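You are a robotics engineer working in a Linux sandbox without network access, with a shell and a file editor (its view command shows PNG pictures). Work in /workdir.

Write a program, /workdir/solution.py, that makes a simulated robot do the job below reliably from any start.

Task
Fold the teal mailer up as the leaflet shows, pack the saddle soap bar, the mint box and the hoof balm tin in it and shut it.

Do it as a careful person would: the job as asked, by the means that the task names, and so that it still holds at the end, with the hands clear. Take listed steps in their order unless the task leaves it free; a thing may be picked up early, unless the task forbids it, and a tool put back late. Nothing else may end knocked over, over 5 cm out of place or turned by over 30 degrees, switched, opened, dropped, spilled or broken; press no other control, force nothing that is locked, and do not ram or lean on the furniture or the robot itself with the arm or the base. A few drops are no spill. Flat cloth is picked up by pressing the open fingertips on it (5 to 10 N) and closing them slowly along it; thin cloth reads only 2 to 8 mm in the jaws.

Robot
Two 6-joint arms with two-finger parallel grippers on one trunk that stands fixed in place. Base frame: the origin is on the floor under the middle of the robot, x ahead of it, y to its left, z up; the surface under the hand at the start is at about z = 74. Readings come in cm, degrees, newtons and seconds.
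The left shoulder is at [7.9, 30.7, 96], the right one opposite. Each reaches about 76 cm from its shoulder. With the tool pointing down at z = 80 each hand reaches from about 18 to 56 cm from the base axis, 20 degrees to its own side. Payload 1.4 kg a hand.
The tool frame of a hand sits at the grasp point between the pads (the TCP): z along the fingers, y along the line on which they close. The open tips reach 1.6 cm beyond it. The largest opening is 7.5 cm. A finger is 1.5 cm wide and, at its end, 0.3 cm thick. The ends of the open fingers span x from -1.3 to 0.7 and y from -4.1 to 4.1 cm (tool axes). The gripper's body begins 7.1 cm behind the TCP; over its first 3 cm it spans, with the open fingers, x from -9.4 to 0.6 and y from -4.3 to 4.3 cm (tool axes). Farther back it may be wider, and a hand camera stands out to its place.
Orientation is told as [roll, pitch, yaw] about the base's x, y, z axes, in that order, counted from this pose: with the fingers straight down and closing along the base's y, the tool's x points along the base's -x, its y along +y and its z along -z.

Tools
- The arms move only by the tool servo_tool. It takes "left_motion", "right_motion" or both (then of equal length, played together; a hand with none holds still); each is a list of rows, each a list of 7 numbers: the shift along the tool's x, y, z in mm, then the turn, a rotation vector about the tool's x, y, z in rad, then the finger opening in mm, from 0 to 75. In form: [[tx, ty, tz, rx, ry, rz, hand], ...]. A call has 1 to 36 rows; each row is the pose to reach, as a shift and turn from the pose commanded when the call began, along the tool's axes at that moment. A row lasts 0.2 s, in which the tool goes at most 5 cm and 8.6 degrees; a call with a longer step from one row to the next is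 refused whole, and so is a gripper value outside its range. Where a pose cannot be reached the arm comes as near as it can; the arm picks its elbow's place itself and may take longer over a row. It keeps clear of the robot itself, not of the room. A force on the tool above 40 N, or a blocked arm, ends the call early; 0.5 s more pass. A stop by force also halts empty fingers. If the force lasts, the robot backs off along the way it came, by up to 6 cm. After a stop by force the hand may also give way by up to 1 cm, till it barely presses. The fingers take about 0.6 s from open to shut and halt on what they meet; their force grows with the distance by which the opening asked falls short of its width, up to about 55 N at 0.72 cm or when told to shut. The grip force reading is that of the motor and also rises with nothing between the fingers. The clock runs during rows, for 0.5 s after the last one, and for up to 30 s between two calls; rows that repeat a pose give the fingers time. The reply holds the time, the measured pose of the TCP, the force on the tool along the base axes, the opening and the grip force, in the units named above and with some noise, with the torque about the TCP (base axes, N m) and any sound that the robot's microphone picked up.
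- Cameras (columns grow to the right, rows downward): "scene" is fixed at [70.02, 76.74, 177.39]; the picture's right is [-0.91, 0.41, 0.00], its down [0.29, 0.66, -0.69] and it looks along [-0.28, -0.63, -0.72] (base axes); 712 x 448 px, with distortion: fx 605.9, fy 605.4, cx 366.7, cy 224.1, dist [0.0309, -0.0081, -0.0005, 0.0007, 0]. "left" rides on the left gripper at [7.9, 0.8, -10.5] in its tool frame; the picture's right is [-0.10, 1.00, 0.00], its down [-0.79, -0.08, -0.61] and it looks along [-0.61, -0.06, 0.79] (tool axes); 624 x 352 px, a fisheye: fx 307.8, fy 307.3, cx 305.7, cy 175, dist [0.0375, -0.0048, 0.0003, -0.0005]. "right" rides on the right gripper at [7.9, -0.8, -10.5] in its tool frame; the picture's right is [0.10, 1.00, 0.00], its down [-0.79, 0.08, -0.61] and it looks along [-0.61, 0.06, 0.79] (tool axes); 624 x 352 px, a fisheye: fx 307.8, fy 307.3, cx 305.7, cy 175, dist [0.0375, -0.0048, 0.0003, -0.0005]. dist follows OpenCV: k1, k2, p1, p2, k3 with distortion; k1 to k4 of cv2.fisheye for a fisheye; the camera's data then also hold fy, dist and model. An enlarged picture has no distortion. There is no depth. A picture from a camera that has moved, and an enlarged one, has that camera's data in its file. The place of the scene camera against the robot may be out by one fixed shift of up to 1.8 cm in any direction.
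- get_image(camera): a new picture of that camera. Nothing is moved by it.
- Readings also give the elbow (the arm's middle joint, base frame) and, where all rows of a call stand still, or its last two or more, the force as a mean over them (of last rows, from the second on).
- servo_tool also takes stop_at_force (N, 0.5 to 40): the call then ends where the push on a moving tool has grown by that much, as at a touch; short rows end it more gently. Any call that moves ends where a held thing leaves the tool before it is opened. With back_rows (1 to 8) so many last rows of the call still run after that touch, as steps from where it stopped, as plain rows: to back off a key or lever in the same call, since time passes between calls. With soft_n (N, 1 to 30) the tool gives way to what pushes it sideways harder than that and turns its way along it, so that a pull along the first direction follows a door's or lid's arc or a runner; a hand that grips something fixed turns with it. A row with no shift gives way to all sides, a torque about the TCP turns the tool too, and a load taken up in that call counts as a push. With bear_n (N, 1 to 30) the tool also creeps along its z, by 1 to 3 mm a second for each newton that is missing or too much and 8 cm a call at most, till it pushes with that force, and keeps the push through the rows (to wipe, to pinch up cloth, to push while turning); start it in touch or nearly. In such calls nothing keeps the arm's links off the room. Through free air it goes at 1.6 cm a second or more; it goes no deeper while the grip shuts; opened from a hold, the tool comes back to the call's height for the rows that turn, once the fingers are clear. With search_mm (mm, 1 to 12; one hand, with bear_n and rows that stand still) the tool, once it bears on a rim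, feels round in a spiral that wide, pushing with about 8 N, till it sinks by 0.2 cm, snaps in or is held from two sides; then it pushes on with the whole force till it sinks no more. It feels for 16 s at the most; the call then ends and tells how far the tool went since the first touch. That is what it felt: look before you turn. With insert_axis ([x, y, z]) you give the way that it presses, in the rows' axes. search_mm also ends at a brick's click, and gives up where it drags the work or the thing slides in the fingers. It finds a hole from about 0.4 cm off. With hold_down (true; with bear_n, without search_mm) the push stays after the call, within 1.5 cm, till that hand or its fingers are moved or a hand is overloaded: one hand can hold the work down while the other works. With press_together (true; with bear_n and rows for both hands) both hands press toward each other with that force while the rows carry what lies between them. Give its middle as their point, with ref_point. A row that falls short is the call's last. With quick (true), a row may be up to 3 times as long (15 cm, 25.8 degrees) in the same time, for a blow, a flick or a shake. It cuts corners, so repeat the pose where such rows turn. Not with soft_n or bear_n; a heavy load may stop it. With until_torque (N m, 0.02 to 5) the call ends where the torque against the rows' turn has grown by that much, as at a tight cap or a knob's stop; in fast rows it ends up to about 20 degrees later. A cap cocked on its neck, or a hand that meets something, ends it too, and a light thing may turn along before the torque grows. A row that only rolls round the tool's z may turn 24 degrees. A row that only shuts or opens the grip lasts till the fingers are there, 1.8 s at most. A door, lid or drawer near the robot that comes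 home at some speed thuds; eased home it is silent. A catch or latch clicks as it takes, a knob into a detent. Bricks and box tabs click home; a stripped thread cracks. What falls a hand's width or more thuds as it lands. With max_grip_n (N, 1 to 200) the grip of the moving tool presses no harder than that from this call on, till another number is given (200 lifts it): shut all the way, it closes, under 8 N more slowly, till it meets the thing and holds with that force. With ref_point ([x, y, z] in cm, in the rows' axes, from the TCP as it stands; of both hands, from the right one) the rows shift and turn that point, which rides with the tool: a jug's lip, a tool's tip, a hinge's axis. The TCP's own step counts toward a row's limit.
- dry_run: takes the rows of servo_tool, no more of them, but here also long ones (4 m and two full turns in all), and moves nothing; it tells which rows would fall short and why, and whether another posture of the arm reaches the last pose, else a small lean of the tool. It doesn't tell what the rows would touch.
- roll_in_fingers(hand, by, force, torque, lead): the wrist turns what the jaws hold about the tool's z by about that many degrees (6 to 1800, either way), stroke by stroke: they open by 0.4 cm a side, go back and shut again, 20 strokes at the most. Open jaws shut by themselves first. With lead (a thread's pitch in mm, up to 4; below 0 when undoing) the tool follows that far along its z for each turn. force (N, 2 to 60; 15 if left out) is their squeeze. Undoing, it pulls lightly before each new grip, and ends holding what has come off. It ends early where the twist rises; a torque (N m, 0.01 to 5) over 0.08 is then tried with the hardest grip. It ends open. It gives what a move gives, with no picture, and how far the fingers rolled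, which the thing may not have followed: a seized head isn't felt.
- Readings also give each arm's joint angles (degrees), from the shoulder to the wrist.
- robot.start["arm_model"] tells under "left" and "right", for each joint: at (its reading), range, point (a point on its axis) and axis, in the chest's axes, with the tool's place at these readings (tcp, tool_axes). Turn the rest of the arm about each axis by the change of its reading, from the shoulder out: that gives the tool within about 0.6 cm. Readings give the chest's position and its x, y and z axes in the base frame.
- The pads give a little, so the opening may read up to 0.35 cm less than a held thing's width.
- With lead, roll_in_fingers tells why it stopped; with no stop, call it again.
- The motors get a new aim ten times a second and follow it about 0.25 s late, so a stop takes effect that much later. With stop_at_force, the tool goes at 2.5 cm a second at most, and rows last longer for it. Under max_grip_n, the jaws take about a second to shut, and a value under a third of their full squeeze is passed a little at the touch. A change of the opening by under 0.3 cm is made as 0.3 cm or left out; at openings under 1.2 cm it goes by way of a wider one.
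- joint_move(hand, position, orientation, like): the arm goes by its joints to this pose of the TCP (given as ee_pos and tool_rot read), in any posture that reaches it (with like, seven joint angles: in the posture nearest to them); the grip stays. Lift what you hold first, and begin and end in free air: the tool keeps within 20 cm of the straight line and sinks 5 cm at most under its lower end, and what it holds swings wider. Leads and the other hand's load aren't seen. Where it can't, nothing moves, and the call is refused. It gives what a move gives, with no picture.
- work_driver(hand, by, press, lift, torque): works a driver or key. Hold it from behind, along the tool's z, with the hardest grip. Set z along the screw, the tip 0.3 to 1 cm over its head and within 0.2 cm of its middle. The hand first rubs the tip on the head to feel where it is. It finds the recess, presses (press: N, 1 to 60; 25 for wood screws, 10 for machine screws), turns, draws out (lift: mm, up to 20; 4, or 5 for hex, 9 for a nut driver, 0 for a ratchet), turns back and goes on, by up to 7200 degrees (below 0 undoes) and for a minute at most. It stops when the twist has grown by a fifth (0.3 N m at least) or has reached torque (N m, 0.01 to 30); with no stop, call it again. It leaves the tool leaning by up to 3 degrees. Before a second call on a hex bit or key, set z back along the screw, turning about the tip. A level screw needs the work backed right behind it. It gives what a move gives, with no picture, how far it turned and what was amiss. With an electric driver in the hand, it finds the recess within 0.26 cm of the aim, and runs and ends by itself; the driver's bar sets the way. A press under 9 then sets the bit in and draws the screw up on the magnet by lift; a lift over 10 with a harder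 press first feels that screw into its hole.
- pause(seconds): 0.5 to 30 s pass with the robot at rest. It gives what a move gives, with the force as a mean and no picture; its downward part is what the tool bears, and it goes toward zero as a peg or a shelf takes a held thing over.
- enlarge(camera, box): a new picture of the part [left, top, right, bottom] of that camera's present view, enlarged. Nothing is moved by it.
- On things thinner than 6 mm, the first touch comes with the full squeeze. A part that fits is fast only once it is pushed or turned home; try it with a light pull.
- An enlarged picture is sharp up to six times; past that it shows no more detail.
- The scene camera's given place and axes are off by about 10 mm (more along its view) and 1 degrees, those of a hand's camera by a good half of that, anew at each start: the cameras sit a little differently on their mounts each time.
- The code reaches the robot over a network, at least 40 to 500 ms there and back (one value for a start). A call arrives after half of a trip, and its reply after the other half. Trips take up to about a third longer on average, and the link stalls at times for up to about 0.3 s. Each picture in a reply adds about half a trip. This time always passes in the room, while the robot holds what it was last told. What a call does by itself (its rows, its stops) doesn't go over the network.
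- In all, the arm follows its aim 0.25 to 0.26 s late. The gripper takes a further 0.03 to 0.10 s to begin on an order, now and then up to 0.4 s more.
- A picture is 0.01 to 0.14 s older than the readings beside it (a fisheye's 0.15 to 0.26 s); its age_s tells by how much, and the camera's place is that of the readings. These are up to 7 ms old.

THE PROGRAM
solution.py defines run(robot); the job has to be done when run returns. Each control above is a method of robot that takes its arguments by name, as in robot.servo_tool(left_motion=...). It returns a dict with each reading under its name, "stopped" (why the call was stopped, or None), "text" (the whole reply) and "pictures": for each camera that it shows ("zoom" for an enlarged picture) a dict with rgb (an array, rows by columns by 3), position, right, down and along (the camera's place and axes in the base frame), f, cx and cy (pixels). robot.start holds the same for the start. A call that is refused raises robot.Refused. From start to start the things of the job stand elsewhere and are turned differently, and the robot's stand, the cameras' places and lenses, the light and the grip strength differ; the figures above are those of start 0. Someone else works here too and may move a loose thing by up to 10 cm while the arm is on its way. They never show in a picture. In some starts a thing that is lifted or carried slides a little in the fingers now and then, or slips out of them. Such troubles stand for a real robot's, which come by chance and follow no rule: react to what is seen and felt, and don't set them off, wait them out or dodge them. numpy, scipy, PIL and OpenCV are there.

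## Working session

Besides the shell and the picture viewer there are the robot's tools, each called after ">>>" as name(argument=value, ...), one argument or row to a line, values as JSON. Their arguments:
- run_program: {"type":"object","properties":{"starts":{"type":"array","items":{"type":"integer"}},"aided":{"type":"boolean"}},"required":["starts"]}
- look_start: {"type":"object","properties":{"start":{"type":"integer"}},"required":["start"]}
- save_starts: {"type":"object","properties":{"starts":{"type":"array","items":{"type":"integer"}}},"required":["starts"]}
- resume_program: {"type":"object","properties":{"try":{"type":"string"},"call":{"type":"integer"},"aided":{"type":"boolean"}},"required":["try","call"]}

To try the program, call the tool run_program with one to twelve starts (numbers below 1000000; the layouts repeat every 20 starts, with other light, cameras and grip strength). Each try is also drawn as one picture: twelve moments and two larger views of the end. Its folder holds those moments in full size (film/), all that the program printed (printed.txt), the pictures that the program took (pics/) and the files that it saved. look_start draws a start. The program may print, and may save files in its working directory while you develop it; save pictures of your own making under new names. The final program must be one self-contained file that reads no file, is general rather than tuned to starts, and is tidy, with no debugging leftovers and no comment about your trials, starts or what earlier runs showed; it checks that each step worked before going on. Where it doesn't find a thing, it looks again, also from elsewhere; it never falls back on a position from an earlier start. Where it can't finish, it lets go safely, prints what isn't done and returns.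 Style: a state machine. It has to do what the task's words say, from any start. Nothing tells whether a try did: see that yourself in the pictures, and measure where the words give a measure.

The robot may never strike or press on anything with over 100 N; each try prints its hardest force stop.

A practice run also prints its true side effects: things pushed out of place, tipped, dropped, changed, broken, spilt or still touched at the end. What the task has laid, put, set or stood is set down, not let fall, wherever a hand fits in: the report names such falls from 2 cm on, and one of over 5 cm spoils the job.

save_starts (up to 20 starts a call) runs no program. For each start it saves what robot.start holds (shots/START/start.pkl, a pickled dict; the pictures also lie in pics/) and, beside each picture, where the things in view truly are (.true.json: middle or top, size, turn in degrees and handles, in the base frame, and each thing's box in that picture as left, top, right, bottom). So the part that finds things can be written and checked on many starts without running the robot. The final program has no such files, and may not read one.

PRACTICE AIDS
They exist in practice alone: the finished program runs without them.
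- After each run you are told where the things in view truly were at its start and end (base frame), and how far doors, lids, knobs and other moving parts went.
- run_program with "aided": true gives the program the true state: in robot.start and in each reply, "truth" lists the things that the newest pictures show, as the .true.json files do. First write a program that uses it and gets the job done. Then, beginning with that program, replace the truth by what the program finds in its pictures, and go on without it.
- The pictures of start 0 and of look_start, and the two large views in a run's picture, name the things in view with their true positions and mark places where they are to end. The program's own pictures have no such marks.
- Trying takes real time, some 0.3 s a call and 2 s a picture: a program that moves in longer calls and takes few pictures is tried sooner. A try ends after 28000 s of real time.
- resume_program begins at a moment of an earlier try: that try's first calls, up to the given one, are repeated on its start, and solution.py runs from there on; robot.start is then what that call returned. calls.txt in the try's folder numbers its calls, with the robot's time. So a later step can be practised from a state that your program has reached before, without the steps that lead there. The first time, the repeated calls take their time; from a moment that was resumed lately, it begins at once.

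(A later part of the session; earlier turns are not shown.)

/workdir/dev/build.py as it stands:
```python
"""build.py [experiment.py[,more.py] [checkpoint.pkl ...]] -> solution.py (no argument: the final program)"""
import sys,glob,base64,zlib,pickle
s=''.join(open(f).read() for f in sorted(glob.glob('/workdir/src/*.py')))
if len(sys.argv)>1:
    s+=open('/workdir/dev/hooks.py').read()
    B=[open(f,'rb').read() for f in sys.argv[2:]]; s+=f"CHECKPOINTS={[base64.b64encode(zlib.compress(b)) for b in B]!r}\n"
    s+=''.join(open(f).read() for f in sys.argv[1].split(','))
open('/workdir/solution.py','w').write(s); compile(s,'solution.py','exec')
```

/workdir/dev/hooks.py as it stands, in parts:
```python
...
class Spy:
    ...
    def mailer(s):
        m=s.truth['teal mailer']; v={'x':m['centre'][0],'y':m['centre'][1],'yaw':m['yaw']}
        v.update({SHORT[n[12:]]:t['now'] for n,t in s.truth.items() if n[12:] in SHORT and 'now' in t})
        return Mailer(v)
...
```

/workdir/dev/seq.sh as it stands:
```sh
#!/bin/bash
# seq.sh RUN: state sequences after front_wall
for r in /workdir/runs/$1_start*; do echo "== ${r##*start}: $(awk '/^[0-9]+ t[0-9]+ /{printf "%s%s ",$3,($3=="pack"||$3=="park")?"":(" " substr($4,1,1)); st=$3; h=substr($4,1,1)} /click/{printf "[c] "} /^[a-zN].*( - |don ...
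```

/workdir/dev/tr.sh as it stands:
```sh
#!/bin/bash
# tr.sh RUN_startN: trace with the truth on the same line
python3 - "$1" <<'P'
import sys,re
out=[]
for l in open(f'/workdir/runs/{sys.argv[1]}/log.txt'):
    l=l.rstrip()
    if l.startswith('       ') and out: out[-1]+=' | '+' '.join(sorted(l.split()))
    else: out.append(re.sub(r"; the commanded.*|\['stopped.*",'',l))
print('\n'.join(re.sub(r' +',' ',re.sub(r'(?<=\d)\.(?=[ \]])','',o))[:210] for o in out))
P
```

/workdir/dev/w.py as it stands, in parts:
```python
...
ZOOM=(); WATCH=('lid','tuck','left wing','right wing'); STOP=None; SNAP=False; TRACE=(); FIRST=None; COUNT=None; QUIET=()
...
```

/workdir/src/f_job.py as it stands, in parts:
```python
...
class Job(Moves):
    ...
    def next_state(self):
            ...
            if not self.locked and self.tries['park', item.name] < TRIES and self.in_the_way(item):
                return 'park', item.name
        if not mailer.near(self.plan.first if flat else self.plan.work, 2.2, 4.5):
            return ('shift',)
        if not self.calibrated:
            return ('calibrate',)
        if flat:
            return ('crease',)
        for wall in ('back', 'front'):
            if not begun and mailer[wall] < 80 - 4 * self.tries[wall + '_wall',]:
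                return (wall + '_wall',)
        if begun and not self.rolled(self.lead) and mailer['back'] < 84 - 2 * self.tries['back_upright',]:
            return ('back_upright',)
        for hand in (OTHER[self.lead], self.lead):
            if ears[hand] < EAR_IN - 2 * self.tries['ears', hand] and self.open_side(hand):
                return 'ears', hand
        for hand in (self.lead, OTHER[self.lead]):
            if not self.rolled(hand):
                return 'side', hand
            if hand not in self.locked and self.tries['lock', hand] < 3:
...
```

```bash
cd /workdir; for s in 113 100; do echo == $s; dev/tr.sh 140_start$s | awk '/^[0-9]+ t[0-9]+ side/{n++} n==1' | grep -v "(idle) tip=.*g=[0-9.]*$" | cut -c1-170 | head -26; done
```

```text
== 113
219 t687 side right
side right
 220 side r tip=[22 -1.1 10.9] e=[ 0 -0.1 -0.1] dR=[-1 -0 0] g=0.00 | M(40.3,-0.8,74.1,-92) lbe=95 lo=0 lt=0 rbe=88 ri=-0 ro=0 rt=0
 222 clasp_ear l tip=[ 9.1 -0.3 11.1] e=[ 0.1 0.1 -0.1] dR=[ 0 -0 -1] g=4.00 | M(40.3,-0.8,74.1,-92) back=82 front=90 lbe=95 li=0 lo=0 lt=0 ri=-0 rt=0
 224 clasp_ear l tip=[8.9 3.1 2.8] e=[-0.1 0.3 -0 ] dR=[ 0 -0 -0] g=2.00 | M(40.3,-0.8,74.1,-92) back=82 front=90 lbe=95 li=0 lo=0 lt=0 ri=-0 rt=0
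 226 shut l tip=[8.8 3.2 2.9] e=[-0.2 0.4 0 ] dR=[ 0 -0 -1] g=0.21 | M(40.4,-1.0,74.2,-92) back=82 front=90 lbe=89 li=0 lo=0 lt=0 ri=-0 rt=0
 228 clasp_ear l tip=[8.8 2.6 2.3] e=[-0.2 0.1 -0.2] dR=[ 0 -1 0] g=0.21 | M(40.4,-1.0,74.3,-92) back=91 front=90 lbe=90 li=0 lo=1 lt=0 ri=-0 rt=0
 230 raise_side r tip=[22.4 -0.3 7.8] e=[ 0 -0.3 -0.2] dR=[-1 -1 0] g=7.49 | M(40.4,-1.0,74.3,-92) back=91 front=90 lbe=90 li=0 lo=1 lt=0 ri=-0 rt=0
 232 raise_side r tip=[22.5 0.2 4.1] e=[0.1 0.2 0.1] dR=[-1 0 -0] g=7.49 | M(40.4,-1.0,74.3,-92) back=91 front=90 lbe=90 li=0 lo=1 lt=0 ri=-0 rt=0
 234 tilt l tip=[9.1 2.7 2.6] e=[-0.1 0.3 0 ] dR=[1 0 0] g=0.21 | M(40.4,-0.9,75.0,-92) back=91 front=90 lbe=90 li=0 lo=5 lt=0 ri=-0 ro=0 rt=0
 236 raise_side r tip=[17.4 -0.2 3.9] e=[ 0 -0.2 -0.1] dR=[-0 0 0] g=7.49 | M(40.3,-0.9,75.0,-92) back=91 lbe=90 li=0 lo=5 lt=0 rbe=88 ri=-0 ro=0 rt=0
 238 raise_side l tip=[8.7 2.5 2.3] e=[-0.3 0.1 -0.2] dR=[-0 -0 0] g=0.21 | M(40.3,-1.1,74.3,-92) back=90 lbe=90 lo=1 lt=0 rbe=88 ri=2 ro=4 rt=2
 240 raise_side r tip=[ 7.6 -0.3 13 ] e=[-0 -0.3 -0.1] dR=[-1 0 0] g=7.49 | M(40.1,-0.9,74.3,-94) back=90 lbe=92 lo=1 lt=0 ri=4 ro=90 rt=5
 242 raise_side r tip=[ 7.6 -0.3 13 ] e=[ 0 -0.3 -0.1] dR=[-1 0 0] g=7.49 | M(40.1,-0.8,74.2,-94) back=90 lbe=93 lo=1 lt=0 rbe=90 ri=4 ro=90 rt=5
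 244 raise_side r tip=[22.1 0.7 10.6] e=[0.2 0.7 0.1] dR=[ 1 -1 -1] g=7.49 | M(40.1,-0.8,74.2,-94) back=90 front=90 lbe=93 li=0 lo=1 lt=0 ri=1 rt=1
 246 roll_side r tip=[21.9 -0.3 5.9] e=[-0.1 -0.3 0.2] dR=[0 0 0] g=3.43 | M(40.1,-0.8,74.2,-94) back=90 front=90 lbe=93 li=0 lo=1 lt=0 ri=1 rt=1
 248 roll_side r tip=[ 9.4 -0.5 7.7] e=[-0.2 -0.5 -0.1] dR=[-1 0 1] g=3.43 | M(39.6,-0.4,74.2,-97) lbe=96 lo=1 lt=0 rbe=90 ri=5 ro=90 rt=6
 250 roll_side r tip=[10.3 -1.2 3.2] e=[ 1.9 -1.2 -1.2] dR=[-2 -4 -0] g=2.11 | M(38.8,0.4,74.2,-103) back=91 lbe=102 lo=1 lt=0 rbe=89 ri=2 ro=88 rt=3
 setback: the inner wall did not roll over
252 t760 look
look
 saw a0.88 M(36.4,6.6,-100) front=90 back=79 lid=-44 lfe=98 lbe=99 rfe=96 rbe=88 rw=10 ro=50 rt=4 | [ 0.07 -0.13 -0.26]
255 t766 shift
shift
 saw a0.90 M(38.2,-0.2,-90) front=89 back=73 lid=-44 lfe=98 lbe=98 lt=3 rfe=97 rbe=90 rw=9 ro=48 rt=5 | [ 0.18 -0.16 -0.35]
265 t800 back_upright
== 100
279 t769 side left
side left
 280 side l tip=[22.1 -1 10.7] e=[ 0.1 0 -0.3] dR=[-0 1 -0] g=0.00 | M(38.7,4.7,74.1,-89) lbe=88 li=-0 lo=1 lt=0 rbe=97 ro=0 rt=0
 282 clasp_ear r tip=[ 8.9 -1.1 10.7] e=[-0.1 0.1 -0.1] dR=[0 0 1] g=3.95 | M(38.7,4.7,74.1,-89) back=87 front=89 li=-0 lt=0 rbe=97 ri=0 ro=0 rt=0
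 284 clasp_ear r tip=[8.8 2.8 2.8] e=[-0.1 0.2 0.1] dR=[-0 1 0] g=2.05 | M(38.7,4.7,74.1,-89) back=87 front=89 li=-0 lt=0 rbe=97 ri=0 ro=0 rt=0
 286 shut r tip=[8.8 2.9 2.8] e=[-0.2 0.2 0.1] dR=[-0 1 1] g=0.21 | M(38.7,4.9,74.2,-89) back=87 front=89 li=-0 lt=0 rbe=90 ri=0 ro=0 rt=0
 288 clasp_ear r tip=[8.8 2.4 2.4] e=[-0.2 -0.1 -0.2] dR=[ 1 1 -0] g=0.21 | M(38.7,4.9,74.2,-89) back=92 front=89 li=-0 lt=0 rbe=91 ri=0 ro=1 rt=0
 290 raise_side l tip=[22.3 -0.4 7.5] e=[-0.1 -0.4 -0.5] dR=[-1 1 -1] g=7.50 | M(38.7,4.9,74.2,-89) back=92 front=89 li=-0 lt=0 rbe=91 ri=0 ro=1 rt=0
 292 raise_side l tip=[22.5 0.2 4 ] e=[0.1 0.2 0 ] dR=[-0 0 0] g=7.50 | M(38.7,4.9,74.2,-89) back=92 front=89 li=-0 lo=0 lt=0 rbe=91 ri=0 ro=1 rt=0
 294 tilt r tip=[9.3 2.6 2.6] e=[0.1 0.1 0.1] dR=[ 0 -0 0] g=0.21 | M(38.5,4.6,74.9,-89) back=91 front=89 li=-0 lo=0 lt=0 rbe=91 ri=0 ro=5 rt=0
 296 raise_side l tip=[17.3 -0.1 4.1] e=[-0.1 -0.1 0.1] dR=[-0 -0 -0] g=7.50 | M(38.5,4.6,74.9,-89) back=91 lbe=88 li=-0 lo=0 lt=0 rbe=91 ro=5 rt=0
 298 raise_side r tip=[8.7 2.4 2.4] e=[-0.3 -0 -0.1] dR=[ 0 0 -1] g=0.21 | M(38.6,4.9,74.2,-88) back=92 lbe=88 li=2 lo=6 lt=3 rbe=92 ro=1 rt=0
 300 raise_side l tip=[ 7.7 -0.1 13.1] e=[ 0 -0.1 0 ] dR=[-0 -0 0] g=7.50 | M(38.2,4.6,74.2,-86) back=92 lbe=89 li=4 lo=89 lt=5 rbe=95 ro=1 rt=0
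 302 raise_side l tip=[ 7.5 -0.1 13.1] e=[-0 -0.1 0.1] dR=[ 0 -0 0] g=7.50 | M(38.2,4.6,74.2,-86) back=92 lbe=90 li=4 lo=90 lt=5 rbe=95 ro=1 rt=0
 304 raise_side l tip=[22.2 0.7 10.4] e=[ 0.4 0.7 -0.2] dR=[1 1 1] g=7.50 | M(38.2,4.6,74.2,-86) back=92 front=89 li=1 lt=1 rbe=95 ri=0 ro=1 rt=0
 306 roll_side l tip=[21.8 -0.3 5.6] e=[-0.2 -0.3 -0.1] dR=[-1 -1 -0] g=3.44 | M(38.2,4.6,74.2,-86) back=92 front=89 li=1 lt=1 rbe=95 ri=0 ro=1 rt=0
 308 roll_side l tip=[ 9.3 -0.4 7.7] e=[-0.3 -0.4 -0 ] dR=[-0 -1 -0] g=3.44 | M(38.0,4.4,74.2,-84) lbe=90 li=6 lo=90 lt=8 rbe=97 ro=1 rt=0
 ! 310 stopped in row 15 (left hand): the held thing left the tool
 311 roll_side l tip=[ 8.2 -0.1 6.3] e=[-0.2 -0.1 1.9] dR=[-0 -3 -1] g=2.20 | M(38.0,4.4,74.1,-84) lbe=90 li=19 lo=90 lt=73 rbe=97 ro=1 rt=0
 313 unclasp r tip=[ 8.9 -1.9 10 ] e=[-0.1 -0 -0.3] dR=[-0 0 0] g=5.02 | M(38.4,3.9,74.1,-84) back=92 front=89 lbe=90 li=19 lo=90 lt=73 rbe=97
 315 side r tip=[22.4 -2.7 13.6] e=[ 0.4 0.3 -0.4] dR=[-0 -2 -2] g=5.02 | M(38.4,3.9,74.1,-84) back=92 front=89 lbe=90 li=18 lo=90 lt=74 ri=0 rt=0
 317 lock_side l tip=[5.7 4.3 7.2] e=[-2.7 4.3 4.2] dR=[10 -6 -0] g=3.97 | M(42.2,0.9,74.1,-88) back=92 front=89 lbe=90 li=18 lo=89 lt=74 ri=0
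 319 lock_side l tip=[5.1 4.4 6.8] e=[-4.5 4.4 4.6] dR=[11 -9 -1] g=2.01 | M(42.3,1.1,74.1,-88) back=92 front=89 lbe=89 li=16 lo=89 lt=76 ri=0
 321 lock_side l tip=[5.2 4.2 6.4] e=[-3.8 4.2 4.6] dR=[10 -9 -2] g=0.84 | M(42.3,1.1,74.1,-88) back=92 front=89 lbe=89 li=9 lo=89 lt=77 ri=0
 323 unclasp l tip=[ 8.9 -2.7 10.4] e=[-0.1 0.4 0.1] dR=[ 2 -1 0] g=7.47 | M(39.6,-0.5,74.1,-73) front=89 lbe=88 li=8 lo=54 lt=51 ro=0 rt=0
 325 both l tip=[ 21.8 -10.3 21.7] e=[ 0.2 -0.4 -0.3] dR=[ 1 -1 -1] g=7.47
```

```bash
cd /workdir; for s in 110 63 96; do echo == $s; dev/tr.sh 140_start$s | awk '/^[0-9]+ t[0-9]+ side/{n++} n>=1' | grep "roll_side\|lock_side\|palm\|click\|^[0-9]\|setback" | grep -v "(idle) tip=.*g=[0-9.]*$" | cut -c1-160 | head -22; done; ls runs/140_start83/pics | sed -n '/25[0-9]/,/27[3-9]/p' | head -30; sed -n 1,60p src/b_model.py
```

```text
== 110
226 t635 side right
 253 roll_side r tip=[22.1 0 5.9] e=[0.1 0 0.2] dR=[0 0 0] g=3.45 | M(40.3,2.2,74.2,-88) back=91 front=89 lbe=91 li=0 lo=1 lt=0 ri=1 ro=47 rt=1
 255 roll_side r tip=[ 9.5 -0.1 7.8] e=[-0.1 -0.1 0.1] dR=[-1 0 0] g=3.45 | M(40.3,2.2,74.2,-88) lbe=91 lo=1 lt=0 rbe=90 ri=10 ro=90 rt=13
 257 roll_side r tip=[8.5 0.2 5.2] e=[0.1 0.2 0.8] dR=[ 0 -0 0] g=2.18 | M(40.3,2.2,74.1,-88) lbe=91 lo=1 lt=0 rbe=90 ri=30 ro=90 rt=100
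 263 lock_side r tip=[7.5 0.8 3.8] e=[-0.9 0.8 0.8] dR=[ 2 2 -0] g=4.06 | M(40.5,2.7,74.1,-87) back=91 front=89 li=0 rbe=90 ri=46 ro=90 rt=99
 266 lock_side r tip=[8.4 0.9 3.2] e=[-1.2 0.9 1.1] dR=[2 3 0] g=2.02 | M(40.6,3.0,74.1,-87) back=91 front=88 li=0 lt=0 rbe=90 ri=104 ro=90 rt=71
 ! 268 None ['heard: click']
 268 lock_side r tip=[8.2 0.7 2.6] e=[-0.8 0.7 0.8] dR=[2 1 0] g=0.91 | M(40.5,3.1,74.3,-87) back=91 front=88 li=0 lt=0 rbe=90 ri=100 ro=90 rt=80
275 t718 side left
 302 roll_side l tip=[21.9 -0 5.5] e=[-0.1 -0 -0.3] dR=[ 0 -0 -1] g=3.35 | M(40.9,2.9,74.1,-87) back=90 front=90 li=1 lo=47 lt=1 rbe=90 ri=99 ro=90 rt=80
 304 roll_side l tip=[ 9.5 -0.4 7.7] e=[-0.1 -0.4 -0.1] dR=[-0 -0 -0] g=3.35 | M(40.9,2.9,74.1,-87) front=90 lbe=91 li=8 lo=90 lt=10 rbe=90 ri=99 ro=90 rt=80
 306 roll_side l tip=[ 8.5 -0.1 4.5] e=[ 0.1 -0.1 0.1] dR=[-0 0 -1] g=2.24 | M(40.9,2.9,74.1,-87) front=90 lbe=91 li=47 lo=89 lt=98 rbe=90 ri=99 ro=90 rt=80
 312 lock_side l tip=[7.8 0.3 3.2] e=[-0.6 0.3 0.3] dR=[ 1 -1 0] g=4.02 | M(40.9,2.8,74.1,-88) back=90 front=90 lbe=91 li=50 lo=90 lt=99 ri=99 rt=80
 315 lock_side l tip=[8.6 0.5 3.1] e=[-1 0.5 1 ] dR=[ 1 -2 -0] g=1.92 | M(41.2,2.5,74.1,-89) back=90 front=90 lbe=93 li=104 lo=90 lt=70 rt=80
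 ! 317 None ['heard: click']
 317 lock_side l tip=[8.5 0.5 2.6] e=[-0.5 0.5 0.8] dR=[ 1 -1 -1] g=0.91 | M(41.2,2.5,74.3,-88) back=90 front=90 lbe=90 li=100 lo=90 lt=80 rt=80
324 t805 shift
== 63
249 t710 side right
 276 roll_side r tip=[21.6 -0.2 5.8] e=[-0.4 -0.2 0.1] dR=[-0 1 -0] g=3.46 | M(39.3,-4.1,74.2,-95) back=91 front=88 lbe=92 li=0 lo=1 lt=0 ri=1 ro=47 rt=1
 278 roll_side r tip=[ 9.4 -0 8 ] e=[-0.3 -0 0.3] dR=[-0 1 0] g=3.46 | M(39.3,-4.1,74.2,-95) lbe=92 lo=1 lt=0 rbe=93 ri=8 ro=90 rt=10
 280 roll_side r tip=[8.3 0.1 5 ] e=[-0.1 0.1 0.6] dR=[ 0 0 -0] g=2.16 | M(39.3,-4.1,74.1,-95) lbe=92 lo=1 lt=0 rbe=93 ri=37 ro=90 rt=100
 286 lock_side r tip=[8 0.6 3.4] e=[-0.4 0.6 0.4] dR=[ 1 1 -1] g=3.82 | M(39.4,-4.1,74.1,-95) back=91 front=88 li=0 rbe=92 ri=50 ro=90 rt=98
 289 lock_side r tip=[8.7 0.7 3.1] e=[-0.9 0.7 0.9] dR=[2 3 0] g=2.02 | M(39.3,-3.7,74.1,-92) back=89 front=88 li=0 lt=0 rbe=89 ri=105 ro=90 rt=70
 291 lock_side r tip=[8.5 0.6 2.6] e=[-0.5 0.6 0.8] dR=[2 1 1] g=0.90 | M(39.3,-3.7,74.3,-92) back=88 front=88 li=0 lt=0 rbe=90 ri=105 ro=90 rt=76
302 t800 lock right
 ! 305 None ['heard: click']
310 t831 side left
 337 roll_side l tip=[22 -0.2 5.5] e=[-0 -0.2 -0.2] dR=[ 0 -0 -0] g=3.38 | M(39.4,-3.8,74.1,-92) back=88 front=90 lbe=95 li=1 lo=47 lt=1 rbe=89 ri=93 ro=90 rt=8
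 339 roll_side l tip=[ 9.6 -0 7.8] e=[-0 -0 0] dR=[-0 -0 0] g=3.38 | M(39.4,-3.8,74.1,-92) front=90 lbe=95 li=8 lo=91 lt=11 rbe=89 ri=93 ro=90 rt=86
 341 roll_side l tip=[8.3 0.3 5.3] e=[-0.1 0.3 0.9] dR=[ 0 -1 -0] g=2.16 | M(39.4,-3.8,74.1,-92) front=90 lbe=96 li=29 lo=91 lt=99 rbe=89 ri=93 ro=90 rt=86
 347 lock_side l tip=[7.9 0.7 3.7] e=[-0.5 0.7 0.7] dR=[ 2 -1 1] g=4.14 | M(39.4,-3.8,74.2,-93) back=89 front=90 lbe=94 li=50 lo=90 lt=99 ri=93 rt=86
 350 lock_side l tip=[8.4 0.9 3.6] e=[-1.2 0.9 1.4] dR=[ 3 -2 -0] g=1.80 | M(39.5,-4.3,74.1,-93) back=89 front=90 lbe=92 li=107 lo=90 lt=69 rt=86
 ! 352 None ['heard: click']
 352 lock_side l tip=[8.2 0.8 3.1] e=[-0.8 0.8 1.3] dR=[ 2 -1 -1] g=0.90 | M(39.5,-4.4,74.3,-94) back=89 front=90 lbe=90 li=100 lo=90 lt=80 rt=86
== 96
255 t735 side right
 282 roll_side r tip=[22 -0.1 5.7] e=[-0.1 -0.1 0 ] dR=[-0 0 0] g=3.39 | M(36.4,-2.9,74.2,-91) back=91 front=88 lbe=95 li=0 lo=1 lt=0 ri=1 rt=1
 284 roll_side r tip=[ 9.4 -0.3 7.7] e=[-0.2 -0.3 -0 ] dR=[-1 0 0] g=3.39 | M(36.0,-2.5,74.2,-94) lbe=98 lo=1 lt=0 rbe=91 ri=6 ro=90 rt=8
 286 roll_side r tip=[ 8.5 -0.2 5.9] e=[ 0.1 -0.2 1.5] dR=[-1 2 0] g=2.34 | M(35.7,-2.3,74.1,-96) back=92 lbe=100 lo=1 lt=0 rbe=91 ri=14 ro=88 rt=80
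 292 lock_side r tip=[6.4 2.4 6.9] e=[-1.9 2.4 4 ] dR=[6 3 1] g=3.94 | M(38.0,0.5,74.1,-97) back=92 front=88 rbe=91 ri=17 ro=89 rt=77
 294 lock_side r tip=[5.9 2.9 6.5] e=[-3.6 2.9 4.4] dR=[7 7 2] g=1.99 | M(38.5,0.2,74.1,-95) back=92 front=88 rbe=91 ri=16 ro=88 rt=77
 296 lock_side r tip=[6.1 2.6 5.9] e=[-2.9 2.6 4 ] dR=[6 7 1] g=0.66 | M(38.6,0.0,74.1,-95) back=92 front=88 rbe=91 ri=10 ro=88 rt=79
307 t825 shift
320 t871 side right
 337 roll_side r tip=[ 8.8 -0.1 6.1] e=[ 0.3 -0.1 -0.2] dR=[-1 -1 -1] g=3.20 | M(36.2,-2.9,74.2,-89) lbe=91 lo=1 lt=-0 rbe=90 ri=24 ro=84 rt=49
 340 roll_side r tip=[8.6 0.1 5.2] e=[0.2 0.1 0.8] dR=[-0 0 -1] g=2.18 | M(36.2,-2.9,74.1,-89) lbe=91 lo=1 lt=-0 rbe=89 ri=76 ro=85 rt=58
 342 palm_side r tip=[8.6 2.2 2 ] e=[-0.4 -0.5 -0.5] dR=[-1 0 1] g=1.83 | M(36.4,-3.0,74.1,-88) back=91 lbe=90 lo=1 lt=-0 rbe=89 ri=105 ro=89 rt=66
 344 palm_side r tip=[8.6 2.5 1.3] e=[-0.4 -0.2 0.2] dR=[0 0 1] g=1.52 | M(36.4,-3.0,74.1,-88) back=91 lbe=90 lo=1 lt=-0 rbe=89 ri=102 ro=90 rt=72
 346 palm_side r tip=[8.8 2.5 1.3] e=[-0.2 -0.3 0.2] dR=[ 0 -0 1] g=0.90 | M(36.4,-2.9,74.1,-88) back=91 lbe=90 lo=1 lt=-0 rbe=90 ri=110 ro=90 rt=70
 348 palm_side r tip=[8.9 2.4 1.1] e=[-0.1 -0.4 0 ] dR=[-0 -0 1] g=0.94 | M(36.4,-2.9,74.1,-88) back=91 lbe=90 lo=1 lt=-0 rbe=90 ri=109 ro=90 rt=71
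 350 palm_side r tip=[9.1 2.2 0.6] e=[ 0.1 -0.6 -0.5] dR=[-2 -2 2] g=0.94 | M(36.4,-2.9,74.1,-88) back=91 lbe=90 lo=1 lt=-0 rbe=90 ri=109 ro=90 rt=71
 ! 352 None ['heard: click']
359 t949 side left
 386 roll_side l tip=[22.1 0.2 5.8] e=[0 0.2 0 ] dR=[ 0 -0 -1] g=3.43
 386 roll_side r(idle) tip=[ 4.2 -5.8 1.2] e=[ 0.2 -0.4 -0.6] dR=[-1 -1 0] g=0.20 | M(35.8,-2.6,74.2,-87) back=91 front=90 lbe=95 li=1 lo=48 lt=8 rbe=90 ri=96 r
 388 roll_side l tip=[ 9.4 -0.5 7.6] e=[-0.2 -0.5 -0.2] dR=[-1 -1 -1] g=3.43
 388 roll_side r(idle) tip=[ 4.2 -5.9 1.2] e=[ 0.2 -0.4 -0.6] dR=[-1 -1 -0] g=0.20 | M(35.8,-2.6,74.1,-87) front=90 lbe=95 li=9 lo=91 lt=20 rbe=90 ri=96 ro=90 r
254_left.json
254_left.png
255_right.json
255_right.png
270_left.json
270_left.png
271_right.json
271_right.png
273_zoom.json
# ---------------------------------------------------------------- the mailer

CARD = 0.27
HALF_WIDTH, HALF_DEPTH, HEIGHT = 9.33, 5.15, 6.3
EAR_HINGE, EAR_END = 8.99, 13.58
WING_HINGE, WING_END = 8.21, 13.5
FRONT_END, LID_HINGE, TUCK_HINGE, TUCK_END = 11.39, 11.44, 21.48, 27.12
TOP_HINGE, INNER_HINGE, INNER_END = 15.63, 16.3, 22.23
LID_LENGTH = TUCK_HINGE - LID_HINGE

Panel = namedtuple('Panel', 'parent pivot axis outline')


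def mailer_panels():
    """The blank's panels, parents first, with their outlines as they lie flat."""
    panels = {}

    def add(name, parent, pivot, axis, outline):
        panels[name] = Panel(parent, vec(*pivot, CARD / 2), vec(*axis, 0), np.array(outline, float))

    def both(half):
        return half + [(-x, y) for x, y in half[::-1]]

    add('base', None, (0, 0), (1, 0), both([(HALF_WIDTH, -HALF_DEPTH), (HALF_WIDTH, HALF_DEPTH)]))
    add('front', 'base', (0, -HALF_DEPTH), (-1, 0),
        both([(0.3, -10.34), (0.8, -10.6), (1.12, -FRONT_END), (EAR_HINGE, -FRONT_END), (EAR_HINGE, -HALF_DEPTH)]))
    add('back', 'base', (0, HALF_DEPTH), (1, 0), both([(EAR_HINGE, HALF_DEPTH), (EAR_HINGE, LID_HINGE)]))
    add('lid', 'back', (0, LID_HINGE), (1, 0), both([(WING_HINGE, LID_HINGE), (WING_HINGE, TUCK_HINGE)]))
    add('tuck', 'lid', (0, TUCK_HINGE), (1, 0),
        both([(7.68, TUCK_HINGE), (7.68, 24.9), (7.52, 25.75), (7.0, 26.52), (6.28, 26.98), (5.5, TUCK_END)]))
    ear = [(EAR_HINGE, 5.5), (13.2, 5.5), (EAR_END, 5.88), (EAR_END, 9.62), (11.15, 11.04), (EAR_HINGE, 11.18)]
    flaps = [
        ('front ear', 'front', EAR_HINGE, [(x, -y) for x, y in ear[::-1]]),
        ('back ear', 'back', EAR_HINGE, ear),
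        ('wing', 'lid', WING_HINGE, [(WING_HINGE, 11.78), (9.43, 12.02), (10.68, 12.72), (11.78, 13.7),
                                     (12.8, 14.95), (WING_END, 16), (WING_END, 18.8), (WING_HINGE, 20.78)]),
        ('outer', 'base', HALF_WIDTH, [(HALF_WIDTH, -HALF_DEPTH), (9.8, -5.28), (TOP_HINGE, -5.28),
                                       (TOP_HINGE, 5.28), (9.8, 5.28), (HALF_WIDTH, HALF_DEPTH)]),
        ('top', '{} outer', TOP_HINGE, [(TOP_HINGE, -4.86), (INNER_HINGE, -4.83),
                                        (INNER_HINGE, 4.83), (TOP_HINGE, 4.86)]),
        ('inner', '{} top', INNER_HINGE, [(INNER_HINGE, -4.83), (INNER_END, -4.5),
                                          (INNER_END, 4.5), (INNER_HINGE, 4.83)])]
    for hand, side in SIDE.items():
        for name, parent, hinge, outline in flaps:
            add(f'{hand} {name}', parent.format(hand), (side * hinge, 0), (0, -side),
                [(side * x, y) for x, y in outline[::side]])
    return panels


PANELS = mailer_panels()
NAMES = list(PANELS)
PLACE, CREASES = ['x', 'y', 'yaw'], NAMES[1:]
CHART_SCALE, CHART_HALF = 40, 30


def panel_chart():
    """A raster of the flat blank that holds each panel's number, and -1 beside the card."""
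    chart = np.full((2 * CHART_HALF * CHART_SCALE,) * 2, -1, np.int16)
    for number, panel in reversed(list(enumerate(PANELS.values()))):
        cv2.fillPoly(chart, [np.round((panel.outline + CHART_HALF) * CHART_SCALE).astype(np.int32)], number)
```

```bash
cd /workdir; cp src/d_moves.py dev/d_moves_earhold.py; cp src/f_job.py dev/f_job_earhold.py; cp src_137/*.py src/; sed -n 72,124p runs/137_start110/calls.txt | awk '{printf "%s:%s:%s ", $1,$2,substr($4,1,3)}'; echo; dev/tr.sh 140_start110 | awk '/^[0-9]+ t[0-9]+ /{st=$3} st=="front_wall"' | cut -c1-150; for s in 110 113 76 80 83 100 96 63; do awk '/^[0-9]+ t[0-9]+ /{st=$3} /saw/ && st=="back_wall"' runs/140_start$s/log.txt | cut -c1-120; done
```

```text
72:166.2:get 73:169.5:ser 74:169.7:get 75:171.6:ser 76:174.6:ser 77:174.8:get 78:178.0:ser 79:178.2:get 80:182.0:ser 81:182.2:get 82:185.9:ser 83:186.1:get 84:189.4:ser 85:189.6:get 86:193.5:ser 87:193.8:get 88:197.1:ser 89:197.3:get 90:200.7:ser 91:200.9:get 92:204.3:ser 93:204.5:get 94:206.6:ser 95:211.5:pau 96:215.3:ser 97:215.5:get 98:215.9:get 99:225.6:ser 100:228.8:ser 101:232.3:ser 102:234.2:ser 103:237.0:ser 104:239.1:ser 105:241.0:ser 106:242.3:ser 107:243.7:ser 108:245.0:ser 109:246.3:ser 110:248.4:ser 111:251.8:ser 112:253.9:ser 113:257.2:ser 114:260.1:ser 115:263.1:ser 116:266.6:ser 117:270.8:ser 118:273.3:ser 119:276.2:ser 120:278.0:ser 121:281.7:ser 122:286.1:ser 123:289.6:ser 124:293.2:ser 
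145 t365 front_wall
front wall
 146 front_wall r tip=[ 17 -10.2 10.1] e=[ 0 -0.2 0.1] dR=[-1 -0 -1] g=0.00
 147 hold l tip=[5.5 1.4 1.9] e=[-0 -0.4 -0.1] dR=[-0 1 -0] g=0.00
 148 hold l tip=[ 5.8 1 -0.1] e=[ 0.3 -0.8 -0.5] dR=[-1 1 -0] g=0.00
 149 bend_front_wall l(idle) tip=[ 5.8 1 -0.1] e=[ 0.3 -0.8 -0.5] dR=[-1 1 -0] g=0.00
 149 bend_front_wall r tip=[ 3.1 -13.1 3 ] e=[ 0.1 -0.1 -0.2] dR=[-0 -0 -0] g=0.00
 150 bend_front_wall l(idle) tip=[ 5.8 1 -0.1] e=[ 0.3 -0.8 -0.5] dR=[-1 1 -0] g=0.00
 150 bend_front_wall r tip=[ 3.3 -13.3 0.8] e=[ 0.3 -0.3 0.1] dR=[-1 -1 -0] g=0.00
 151 bend_front_wall l(idle) tip=[ 5.8 1.1 -0 ] e=[ 0.3 -0.7 -0.4] dR=[-1 0 -0] g=0.00
 151 bend_front_wall r tip=[ 2.9 -1.8 3.7] e=[-0.1 0.1 0.4] dR=[ 0 0 -0] g=0.00
 152 bend_front_wall l(idle) tip=[ 5.8 1.1 -0 ] e=[ 0.3 -0.7 -0.4] dR=[-1 0 -0] g=0.00
 152 bend_front_wall r tip=[ 3 -1.4 3.1] e=[ 0 -0 0.4] dR=[-0 0 -0] g=0.00
 154 bend_front_wall l(idle) tip=[5.8 1.1 0 ] e=[ 0.3 -0.7 -0.4] dR=[-1 0 -0] g=0.00
 154 bend_front_wall r tip=[ 2.7 -7.2 10.4] e=[-0.3 0.5 0.3] dR=[ 1 1 -0] g=0.00
 155 let_go l tip=[ 4.8 2 10.5] e=[-0.7 0.2 0.1] dR=[ 1 -1 -1] g=0.00
 156 both l tip=[13.8 -3.9 17.4] e=[-0.1 0.5 0.4] dR=[ 1 -0 0] g=7.50
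 156 both r tip=[14 -3.8 17.2] e=[-0.1 -0.1 0.2] dR=[-0 0 -0] g=7.50
 saw a0.93 M(38.9,0.2,-91) front=88 back=87 lid=-43 lfe=-20 lbe=-39 lt=3 rfe=-20 rbe=-40 rw=10 ro=-3 rt=3 ri=3 | [ 0.14 -0.05 0.28]
  saw a0.94 M(38.3,0.7,-96) front=18 back=88 lid=-41 lfe=3 lbe=-41 rbe=-42 rw=11 | [ 0.02  0.01 -0.51] 
  saw a0.95 M(39.6,-0.7,-91) front=19 back=82 lid=-36 lbe=-16 rbe=-16 rw=11 | [ 0.04 -0.07  0.15] 
  saw a0.93 M(36.4,-5.8,-91) front=21 back=85 lid=-37 lfe=5 lbe=-33 rbe=-33 rw=10 | [-0.32 -0.21  0.43] 
  saw a0.96 M(37.7,3.6,-89) front=20 back=85 lid=-37 lfe=3 lbe=-28 lw=9 rfe=4 rbe=-30 | [0.25 0.02 0.3 ] 
  saw a0.91 M(35.8,-0.7,-94) front=18 back=88 lid=-40 lfe=4 lbe=-44 rfe=4 rbe=-43 rw=10 | [ 0.06 -0.05  0.45] 
  saw a0.95 M(37.9,3.5,-89) front=20 back=86 lid=-37 tuck=-3 lfe=4 lbe=-34 lw=9 rfe=3 rbe=-35 | [ 0.34  0.09 -0.12] 
  saw a0.94 M(36.0,-3.9,-92) front=20 back=85 lid=-37 lfe=4 lbe=-29 rbe=-29 rw=10 | [-0.14 -0.15  0.75] 
  saw a0.90 M(36.5,-4.3,-93) front=19 back=87 lid=-40 lfe=4 lbe=-39 lw=3 rfe=4 rbe=-38 rw=10 | [ 0.04 -0.01  0.62] 
```

```bash
cd /workdir; grep -h "stopped in" runs/13[2-7]_start*/log.txt runs/137_start*/printed.txt runs/140_start*/log.txt 2>/dev/null | grep -v "left the tool" | cut -c1-110 | sort | uniq -c | sort -rn | head; ls runs/140_start113/*.pkl | grep ck_ | head -8 | tr '\n' ' '; grep "^[0-9]* t" runs/140_start113/log.txt | head -9; grep "^[0-9]* t" runs/140_start76/log.txt | head -13 | tr '\n' ';'
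```

```text
      2   setback: stopped in row 8 (right hand): the arm was blocked; the commanded pose is now the measured one
      1 tuck - stopped in row 4 (left hand): the arm was blocked; the commanded pose is now the measured one
      1   setback: stopped in row 9 (right hand): the force on the tool passed its limit at 45 N (the readings are fro
      1   setback: stopped in row 9 (left hand): the arm was blocked; the commanded pose is now the measured one
      1   setback: stopped in row 8 (right hand): the force on the tool passed its limit at 50 N (the readings are fro
      1   setback: stopped in row 8 (left hand): the force on the tool passed its limit at 40 N (the readings are from
      1   setback: stopped in row 5 (left hand): the force on the tool passed its limit at 40 N (the readings are from
      1   setback: stopped in row 4 (left hand): the force on the tool passed its limit at 42 N (the readings are from
      1    ! 484 stopped in row 4 (left hand): the force on the tool passed its limit at 42 N (the readings are from a
      1    ! 439 stopped in row 9 (right hand): the force on the tool passed its limit at 45 N (the readings are from 
runs/140_start113/ck_016.pkl runs/140_start113/ck_030.pkl runs/140_start113/ck_038.pkl runs/140_start113/ck_081.pkl runs/140_start113/ck_111.pkl runs/140_start113/ck_128.pkl runs/140_start113/ck_141.pkl runs/140_start113/ck_161.pkl 0 t0 survey
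16 t35 park mint box
30 t79 shift
38 t100 calibrate
81 t206 crease
111 t301 back_wall
128 t363 front_wall
141 t417 ears left
161 t489 back_upright
0 t0 survey;16 t24 park saddle soap bar;37 t76 park hoof balm tin;51 t104 shift;61 t125 shift;71 t151 calibrate;114 t233 crease;143 t310 shift;153 t338 shift;163 t363 back_wall;180 t417 front_wall;193 t464 ears left;213 t527 back_upright;
```

```bash
cd /workdir; python3 - <<'P'
s=open('src/f_job.py').read()
old='''        for wall in ('back', 'front'):
            if not begun and mailer[wall] < 80 - 4 * self.tries[wall + '_wall',]:
                return (wall + '_wall',)
'''
new='''        if not begun and mailer['front'] < 60 and mailer['back'] < 87.5 - 3 * self.tries['back_wall',]:
            return ('back_wall',)
        if not begun and mailer['front'] < 80 - 4 * self.tries['front_wall',]:
            return ('front_wall',)
'''
assert old in s
open('src/f_job.py','w').write(s.replace(old,new))
P
cat > dev/o.py <<'P'
TRACE=('roll_side','lock_side','palm_side','bend_back_wall'); QUIET=('clasp','pinch'); SNAP='z'; ZOOM=((0,1,5),13); WATCH=('back','lid','front','right outer','right top','right inner','right back ear','left back ear','left outer','left top','left inner')
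STOP=('pack',)
def FIRST(self):
    self.tries['back_wall',]=1
P
python3 dev/build.py dev/w.py,dev/o.py runs/140_start113/ck_128.pkl
```

```text
(no output)
```

>>> resume_program(
  try="140_start113",
  call=128,
  aided=true,
)

```text
start 113: the program ran to its end; ended at 982 s after 205 calls; force stops 0; side effects: none; picture: runs/141_start113/film.png
truly, at the start (base frame, cm): teal mailer middle [46.1, -6.3, 74.1], turned -85.0 degrees; saddle soap bar middle [61.1, 27.3, 74.9], turned 45.0 degrees; teal mailer inside top [46.5, -6.3, 74.3], turned -85.0 degrees; mint box middle [44.0, 29.5, 74.8], turned -121.0 degrees; hoof balm tin middle [54.3, -38.4, 74.9], turned 53.0 degrees; teal mailer front wall middle [37.9, -7.0, 74.1], turned to 0.0 degrees (shut 90.0, open 0.0); teal mailer right front ear middle [38.9, -18.2, 74.1], turned to -0.0 degrees (shut 90.0, open 0.0); teal mailer left front ear middle [37.0, 4.2, 74.1], turned to -0.0 degrees (shut 90.0, open 0.0); teal mailer right outer wall middle [47.1, -18.7, 74.1], turned to -0.0 degrees (shut 90.0, open 0.0); teal mailer right wall top middle [47.4, -22.2, 74.1], turned to -0.0 degrees (shut 90.0, open 0.0); teal mailer right inner wall middle [47.7, -25.6, 74.1], turned to -0.0 degrees (shut 90.0, open 0.0); teal mailer left outer wall middle [45.0, 6.2, 74.1], turned to -0.0 degrees (shut 90.0, open 0.0); teal mailer back wall middle [54.4, -5.6, 74.1], turned to -0.0 degrees (shut 90.0, open 0.0); teal mailer right back ear middle [55.2, -16.8, 74.1], turned to 0.0 degrees (shut 90.0, open 0.0); teal mailer left wall top middle [44.7, 9.6, 74.1], turned to -0.0 degrees (shut 90.0, open 0.0); teal mailer left back ear middle [53.3, 5.6, 74.1], turned to 0.0 degrees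 (shut 90.0, open 0.0)
truly, at the end (base frame, cm): teal mailer middle [41.2, -0.9, 74.1], turned -92.0 degrees; saddle soap bar middle [61.1, 27.3, 74.9], turned 45.0 degrees; teal mailer inside top [41.6, -0.9, 74.3], turned -92.0 degrees; mint box middle [46.6, 35.2, 74.8], turned -173.0 degrees; hoof balm tin middle [54.3, -38.4, 74.9], turned 53.0 degrees; teal mailer right wall top middle [41.0, -9.9, 80.5], turned to 81.5 degrees (shut 90.0, open 0.0); teal mailer left wall top middle [41.5, 8.1, 80.5], turned to 82.8 degrees (shut 90.0, open 0.0); teal mailer right lid wing middle [49.4, -11.6, 84.2], turned to 10.5 degrees (shut 90.0, open 0.0); teal mailer right outer wall middle [41.0, -10.3, 77.3], turned to 89.6 degrees (shut 90.0, open 0.0); teal mailer right inner wall middle [41.0, -9.6, 77.5], turned to 97.8 degrees (shut 90.0, open 0.0); teal mailer left lid wing middle [50.2, 9.3, 84.0], turned to 1.0 degrees (shut 90.0, open 0.0); teal mailer left outer wall middle [41.5, 8.4, 77.3], turned to 89.6 degrees (shut 90.0, open 0.0); teal mailer left inner wall middle [41.5, 7.7, 77.5], turned to 96.5 degrees (shut 90.0, open 0.0); teal mailer front wall middle [36.1, -0.8, 77.3], turned to 90.0 degrees (shut 90.0, open 0.0); teal mailer lid middle [50.0, -1.2, 84.0], turned to -45.3 degrees (shut 90.0, open 0.0); teal mailer back wall middle [46.4, -1.1, 77.3], turned to 89.9 degrees (shut 90.0, open 0.0)
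truly, parts that move: teal mailer front wall turns from 90 (shut) to 0 (open) degrees: 0 at the start, 0 to 149.7 on the way, 90 at the end; teal mailer right front ear turns from 90 (shut) to 0 (open) degrees: -0 at the start, -38.8 to 163.6 on the way, 89.5 at the end; teal mailer left front ear turns from 90 (shut) to 0 (open) degrees: -0 at the start, -38.8 to 163.9 on the way, 89.5 at the end; teal mailer right outer wall turns from 90 (shut) to 0 (open) degrees: -0 at the start, -0.1 to 90.5 on the way, 89.6 at the end; teal mailer right wall top turns from 90 (shut) to 0 (open) degrees: -0 at the start, -0 to 99.8 on the way, 81.5 at the end; teal mailer right inner wall turns from 90 (shut) to 0 (open) degrees: -0 at the start, -0 to 99 on the way, 97.8 at the end; teal mailer left outer wall turns from 90 (shut) to 0 (open) degrees: -0 at the start, -0 to 90.6 on the way, 89.6 at the end; teal mailer back wall turns from 90 (shut) to 0 (open) degrees: -0 at the start, -0.2 to 160.3 on the way, 89.9 at the end
```

```bash
cd /workdir; dev/seq.sh 141; dev/tr.sh 141_start113 | grep -v "(idle) tip=.*g=[0-9.]*$" | grep -v "raise_side\|both" | cut -c1-175 | head -60
```

```text
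== 113: back front shift ears l (82,97,103) up (92) ears r (70,98,92) up (92) side r [c] shift side l [c] 
128 t364 back_wall
back wall
 132 bend_back_wall r tip=[16.2 8.3 10.2] e=[ 0.1 -0.3 -0.4] dR=[-1 -1 0] g=7.49 | M(41.3,-1.5,74.1,-93) back=80 front=19 lbe=-14 li=0 lo=0 lt=0 rbe=-14 ri=-0 rt=0
 134 bend_back_wall r tip=[ 5.9 8.5 10.6] e=[ 0 -0 0] dR=[-0 0 -0] g=7.49 | M(41.3,-1.5,74.1,-93) back=80 front=19 lbe=-14 li=0 lid=-36 lo=0 lt=0 rbe=-14
 136 bend_back_wall r tip=[ 5.8 4.7 10.6] e=[-0 -1 -1] dR=[-3 -0 1] g=7.49 | M(41.3,-1.5,74.1,-93) back=102 front=19 lbe=-14 lid=-36 lo=0 lt=0 rbe=-14 ro=0
 138 bend_back_wall r tip=[ 6.9 5 10 ] e=[ 0.1 -0.7 -0.2] dR=[-2 -0 -0] g=2.05 | M(41.3,-1.5,74.1,-93) back=103 front=19 lbe=-14 lid=-30 lo=0 lt=0 rbe=-14 ro=0
 140 shut r tip=[ 6.9 4.9 10 ] e=[ 0.1 -0.8 -0.1] dR=[-2 0 0] g=0.21 | M(41.3,-1.5,74.1,-93) back=105 front=19 lbe=-14 lid=-25 lo=0 lt=0 rbe=-14
 142 bend_back_wall r tip=[7 0.4 6.4] e=[ 0.2 -0.4 -0.7] dR=[-1 -1 -0] g=0.21 | M(41.3,-1.5,74.1,-93) back=157 front=19 lbe=-63 lid=-82 lo=0 lt=0 rbe=-63 ro=0
 145 bend_back_wall r tip=[6.9 4.8 9.8] e=[ 0.1 -0.2 -0.2] dR=[-1 -1 -0] g=0.21 | M(41.3,-1.5,74.1,-93) back=109 front=19 lbe=-42 lid=-35 lo=0 lt=0 rbe=-42
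 147 bend_back_wall r tip=[6.9 4.6 9.6] e=[ 0.1 -0 -0.4] dR=[-0 -0 -0] g=7.46 | M(41.3,-1.5,74.1,-93) back=98 front=19 lbe=-42 lid=-40 lo=0 lt=0 rbe=-42 ro=0
 149 bend_back_wall r tip=[14.8 4.8 13.9] e=[-0 0 -0.1] dR=[-0 -0 -0] g=7.46 | M(41.3,-1.5,74.1,-93) back=91 front=19 lbe=-42 li=0 lid=-41 lo=0 lt=0 rbe=-42
 saw a0.95 M(40.3,-1.1,-92) front=19 back=91 lid=-41 lbe=-46 rbe=-45 rw=11 | [0.15 0.02 0.27]
154 t425 front_wall
front wall
 saw a0.95 M(40.5,-1.1,-92) front=88 back=89 lid=-43 lfe=-19 lbe=-43 rfe=-19 rbe=-44 rw=11 ro=-3 rt=3 ri=3 | [ 0.16 -0.04 0.63]
167 t479 shift
shift
 saw a0.95 M(39.5,-0.4,-91) front=87 back=88 lid=-44 lfe=-19 lbe=-44 lt=4 rfe=-19 rbe=-43 rw=11 | [0.22 0.02 0.07]
177 t509 ears left
ears left
 saw a0.91 M(39.8,-0.5,-92) front=88 back=82 lid=-45 lfe=97 lbe=103 lt=4 rfe=-20 rbe=-42 rw=11 ro=-3 rt=3 ri=3 | [ 0.12 -0.14 -0.1 ]
197 t583 back_upright
back upright
 saw a0.90 M(40.1,-0.5,-91) front=88 back=92 lid=-46 lfe=99 lbe=104 lt=3 rfe=-19 rbe=-42 rw=11 ri=5 | [ 0.22 -0.12 0.39]
211 t630 ears right
ears right
 saw a0.89 M(40.4,-0.4,-90) front=89 back=70 lid=-46 lfe=98 lbe=103 rfe=98 rbe=92 rw=10 ri=4 | [ 0.17 -0.12 0.02]
231 t705 back_upright
back upright
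 saw a0.87 M(40.6,-0.4,-90) front=89 back=92 lid=-46 lfe=99 lbe=103 rfe=99 rbe=92 rw=10 ri=3 | [ 0.15 -0.08 0.22]
245 t752 side right
side right
 255 tilt l tip=[ 4.4 -5.5 2.1] e=[ 0.2 -0.1 -0.1] dR=[ 0 0 -0] g=0.21 | M(41.6,-0.6,75.0,-91) back=90 front=90 lbe=100 li=0 lo=5 lt=0 ri=-0 ro=0 rt=0
 267 roll_side r tip=[21.9 -0.1 5.7] e=[-0.2 -0.1 -0 ] dR=[-0 0 0] g=3.35 | M(41.8,-0.9,74.2,-91) back=90 front=90 lbe=100 lo=1 lt=0 rbe=90 ri=1 ro=49 rt=1
 269 roll_side r tip=[ 9.5 -0.3 7.5] e=[-0.1 -0.3 -0.2] dR=[-1 0 0] g=3.35 | M(41.8,-0.9,74.1,-91) back=90 front=90 lbe=100 lo=1 rbe=90 ri=8 ro=90 rt=11
 271 roll_side r tip=[8.4 0.2 5.2] e=[0 0.2 0.8] dR=[-0 0 1] g=2.21 | M(41.8,-0.9,74.1,-91) back=90 front=90 lbe=100 lo=1 rbe=91 ri=28 ro=90 rt=100
 275 lock_side r tip=[7.7 0.8 3.6] e=[-0.6 0.8 0.6] dR=[ 2 1 -0] g=4.11 | M(42.1,-0.6,74.1,-90) back=90 front=90 lbe=100 li=0 lid=-44 rbe=90 ri=48 ro=90 rt=99
 277 lock_side r tip=[8.3 1 3.3] e=[-1.2 1 1.2] dR=[2 2 1] g=2.11 | M(42.2,-0.3,74.1,-90) back=90 front=90 li=0 lid=-44 lt=0 rbe=94 ri=98 ro=90 rt=73
 ! 279 None ['heard: click']
 279 lock_side r tip=[8.3 0.8 2.8] e=[-0.7 0.8 0.9] dR=[2 1 1] g=0.91 | M(42.3,-0.2,74.4,-90) back=90 front=90 li=0 lid=-44 lt=0 rbe=90 ri=99 ro=90 rt=81
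 saw a0.85 M(41.3,0.3,-89) front=90 back=91 lid=-46 lfe=100 lbe=104 rfe=90 rbe=90 rw=10 ro=90 rt=90 ri=90 | [ 0.17 -0.02 0.14] rt+9 ri-8
284 t852 shift
shift
 saw a0.85 M(39.2,0.1,-91) front=89 back=91 lid=-46 lfe=101 lbe=104 rfe=90 rbe=90 rw=10 ro=90 rt=90 ri=90 | [ 0.2 0.01 -0.03] lfe+6 rt+9 ri-8
294 t883 side left
side left
 304 tilt r tip=[ 4 -5.4 2.4] e=[-0.2 0 0.2] dR=[-0 1 0] g=0.21 | M(40.4,-0.4,75.0,-91) back=90 front=90 li=0 lo=0 lt=0 rbe=90 ri=98 ro=90 rt=81
 316 roll_side l tip=[21.9 -0.3 5.7] e=[-0.1 -0.3 -0 ] dR=[-0 -0 -0] g=3.43 | M(40.8,-0.3,74.2,-91) back=90 front=90 li=1 lo=48 lt=1 rbe=90 ri=98 ro=90 rt=82
 318 roll_side l tip=[ 9.6 -0.3 7.6] e=[ 0 -0.3 -0.2] dR=[-1 -0 -0] g=3.43 | M(40.8,-0.3,74.2,-91) front=90 lbe=100 li=6 lo=91 lt=8 rbe=90 ri=98 ro=90 rt=82
 320 roll_side l tip=[ 8.4 -0.1 4.9] e=[-0 -0.1 0.5] dR=[-0 -1 -1] g=2.29 | M(40.8,-0.3,74.1,-91) front=90 lbe=97 li=34 lo=90 lt=99 rbe=90 ri=98 ro=90 rt=82
 324 lock_side l tip=[7.8 0.6 3.5] e=[-0.6 0.6 0.5] dR=[ 2 -1 0] g=4.13 | M(41.0,-0.5,74.1,-91) back=90 front=90 lbe=94 li=51 lid=-45 lo=90 lt=98 ri=98 rt=82
 326 lock_side l tip=[8.2 0.9 3.4] e=[-1.4 0.9 1.2] dR=[ 2 -2 -1] g=2.08 | M(41.2,-1.0,74.1,-92) back=90 front=90 lbe=94 li=98 lid=-45 lo=90 lt=73 ri=98 rt=82
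 ! 328 None ['heard: click']
 328 lock_side l tip=[8.3 0.7 2.5] e=[-0.7 0.7 0.7] dR=[ 2 -2 -1] g=0.91 | M(41.2,-1.1,74.6,-92) back=90 front=90 lbe=90 li=98 lid=-45 lo=90 lt=83 rt=82
 saw a0.86 M(40.3,-0.5,-91) front=90 back=91 lid=-46 lfe=90 lbe=90 lo=90 lt=90 li=90 rfe=90 rbe=90 rw=10 ro=90 rt=90 ri=90 | [ 0.2 -0.06 0.51] lt+7 li-6 rt+8 ri-8
stop before ('pack', 'saddle soap bar')
```

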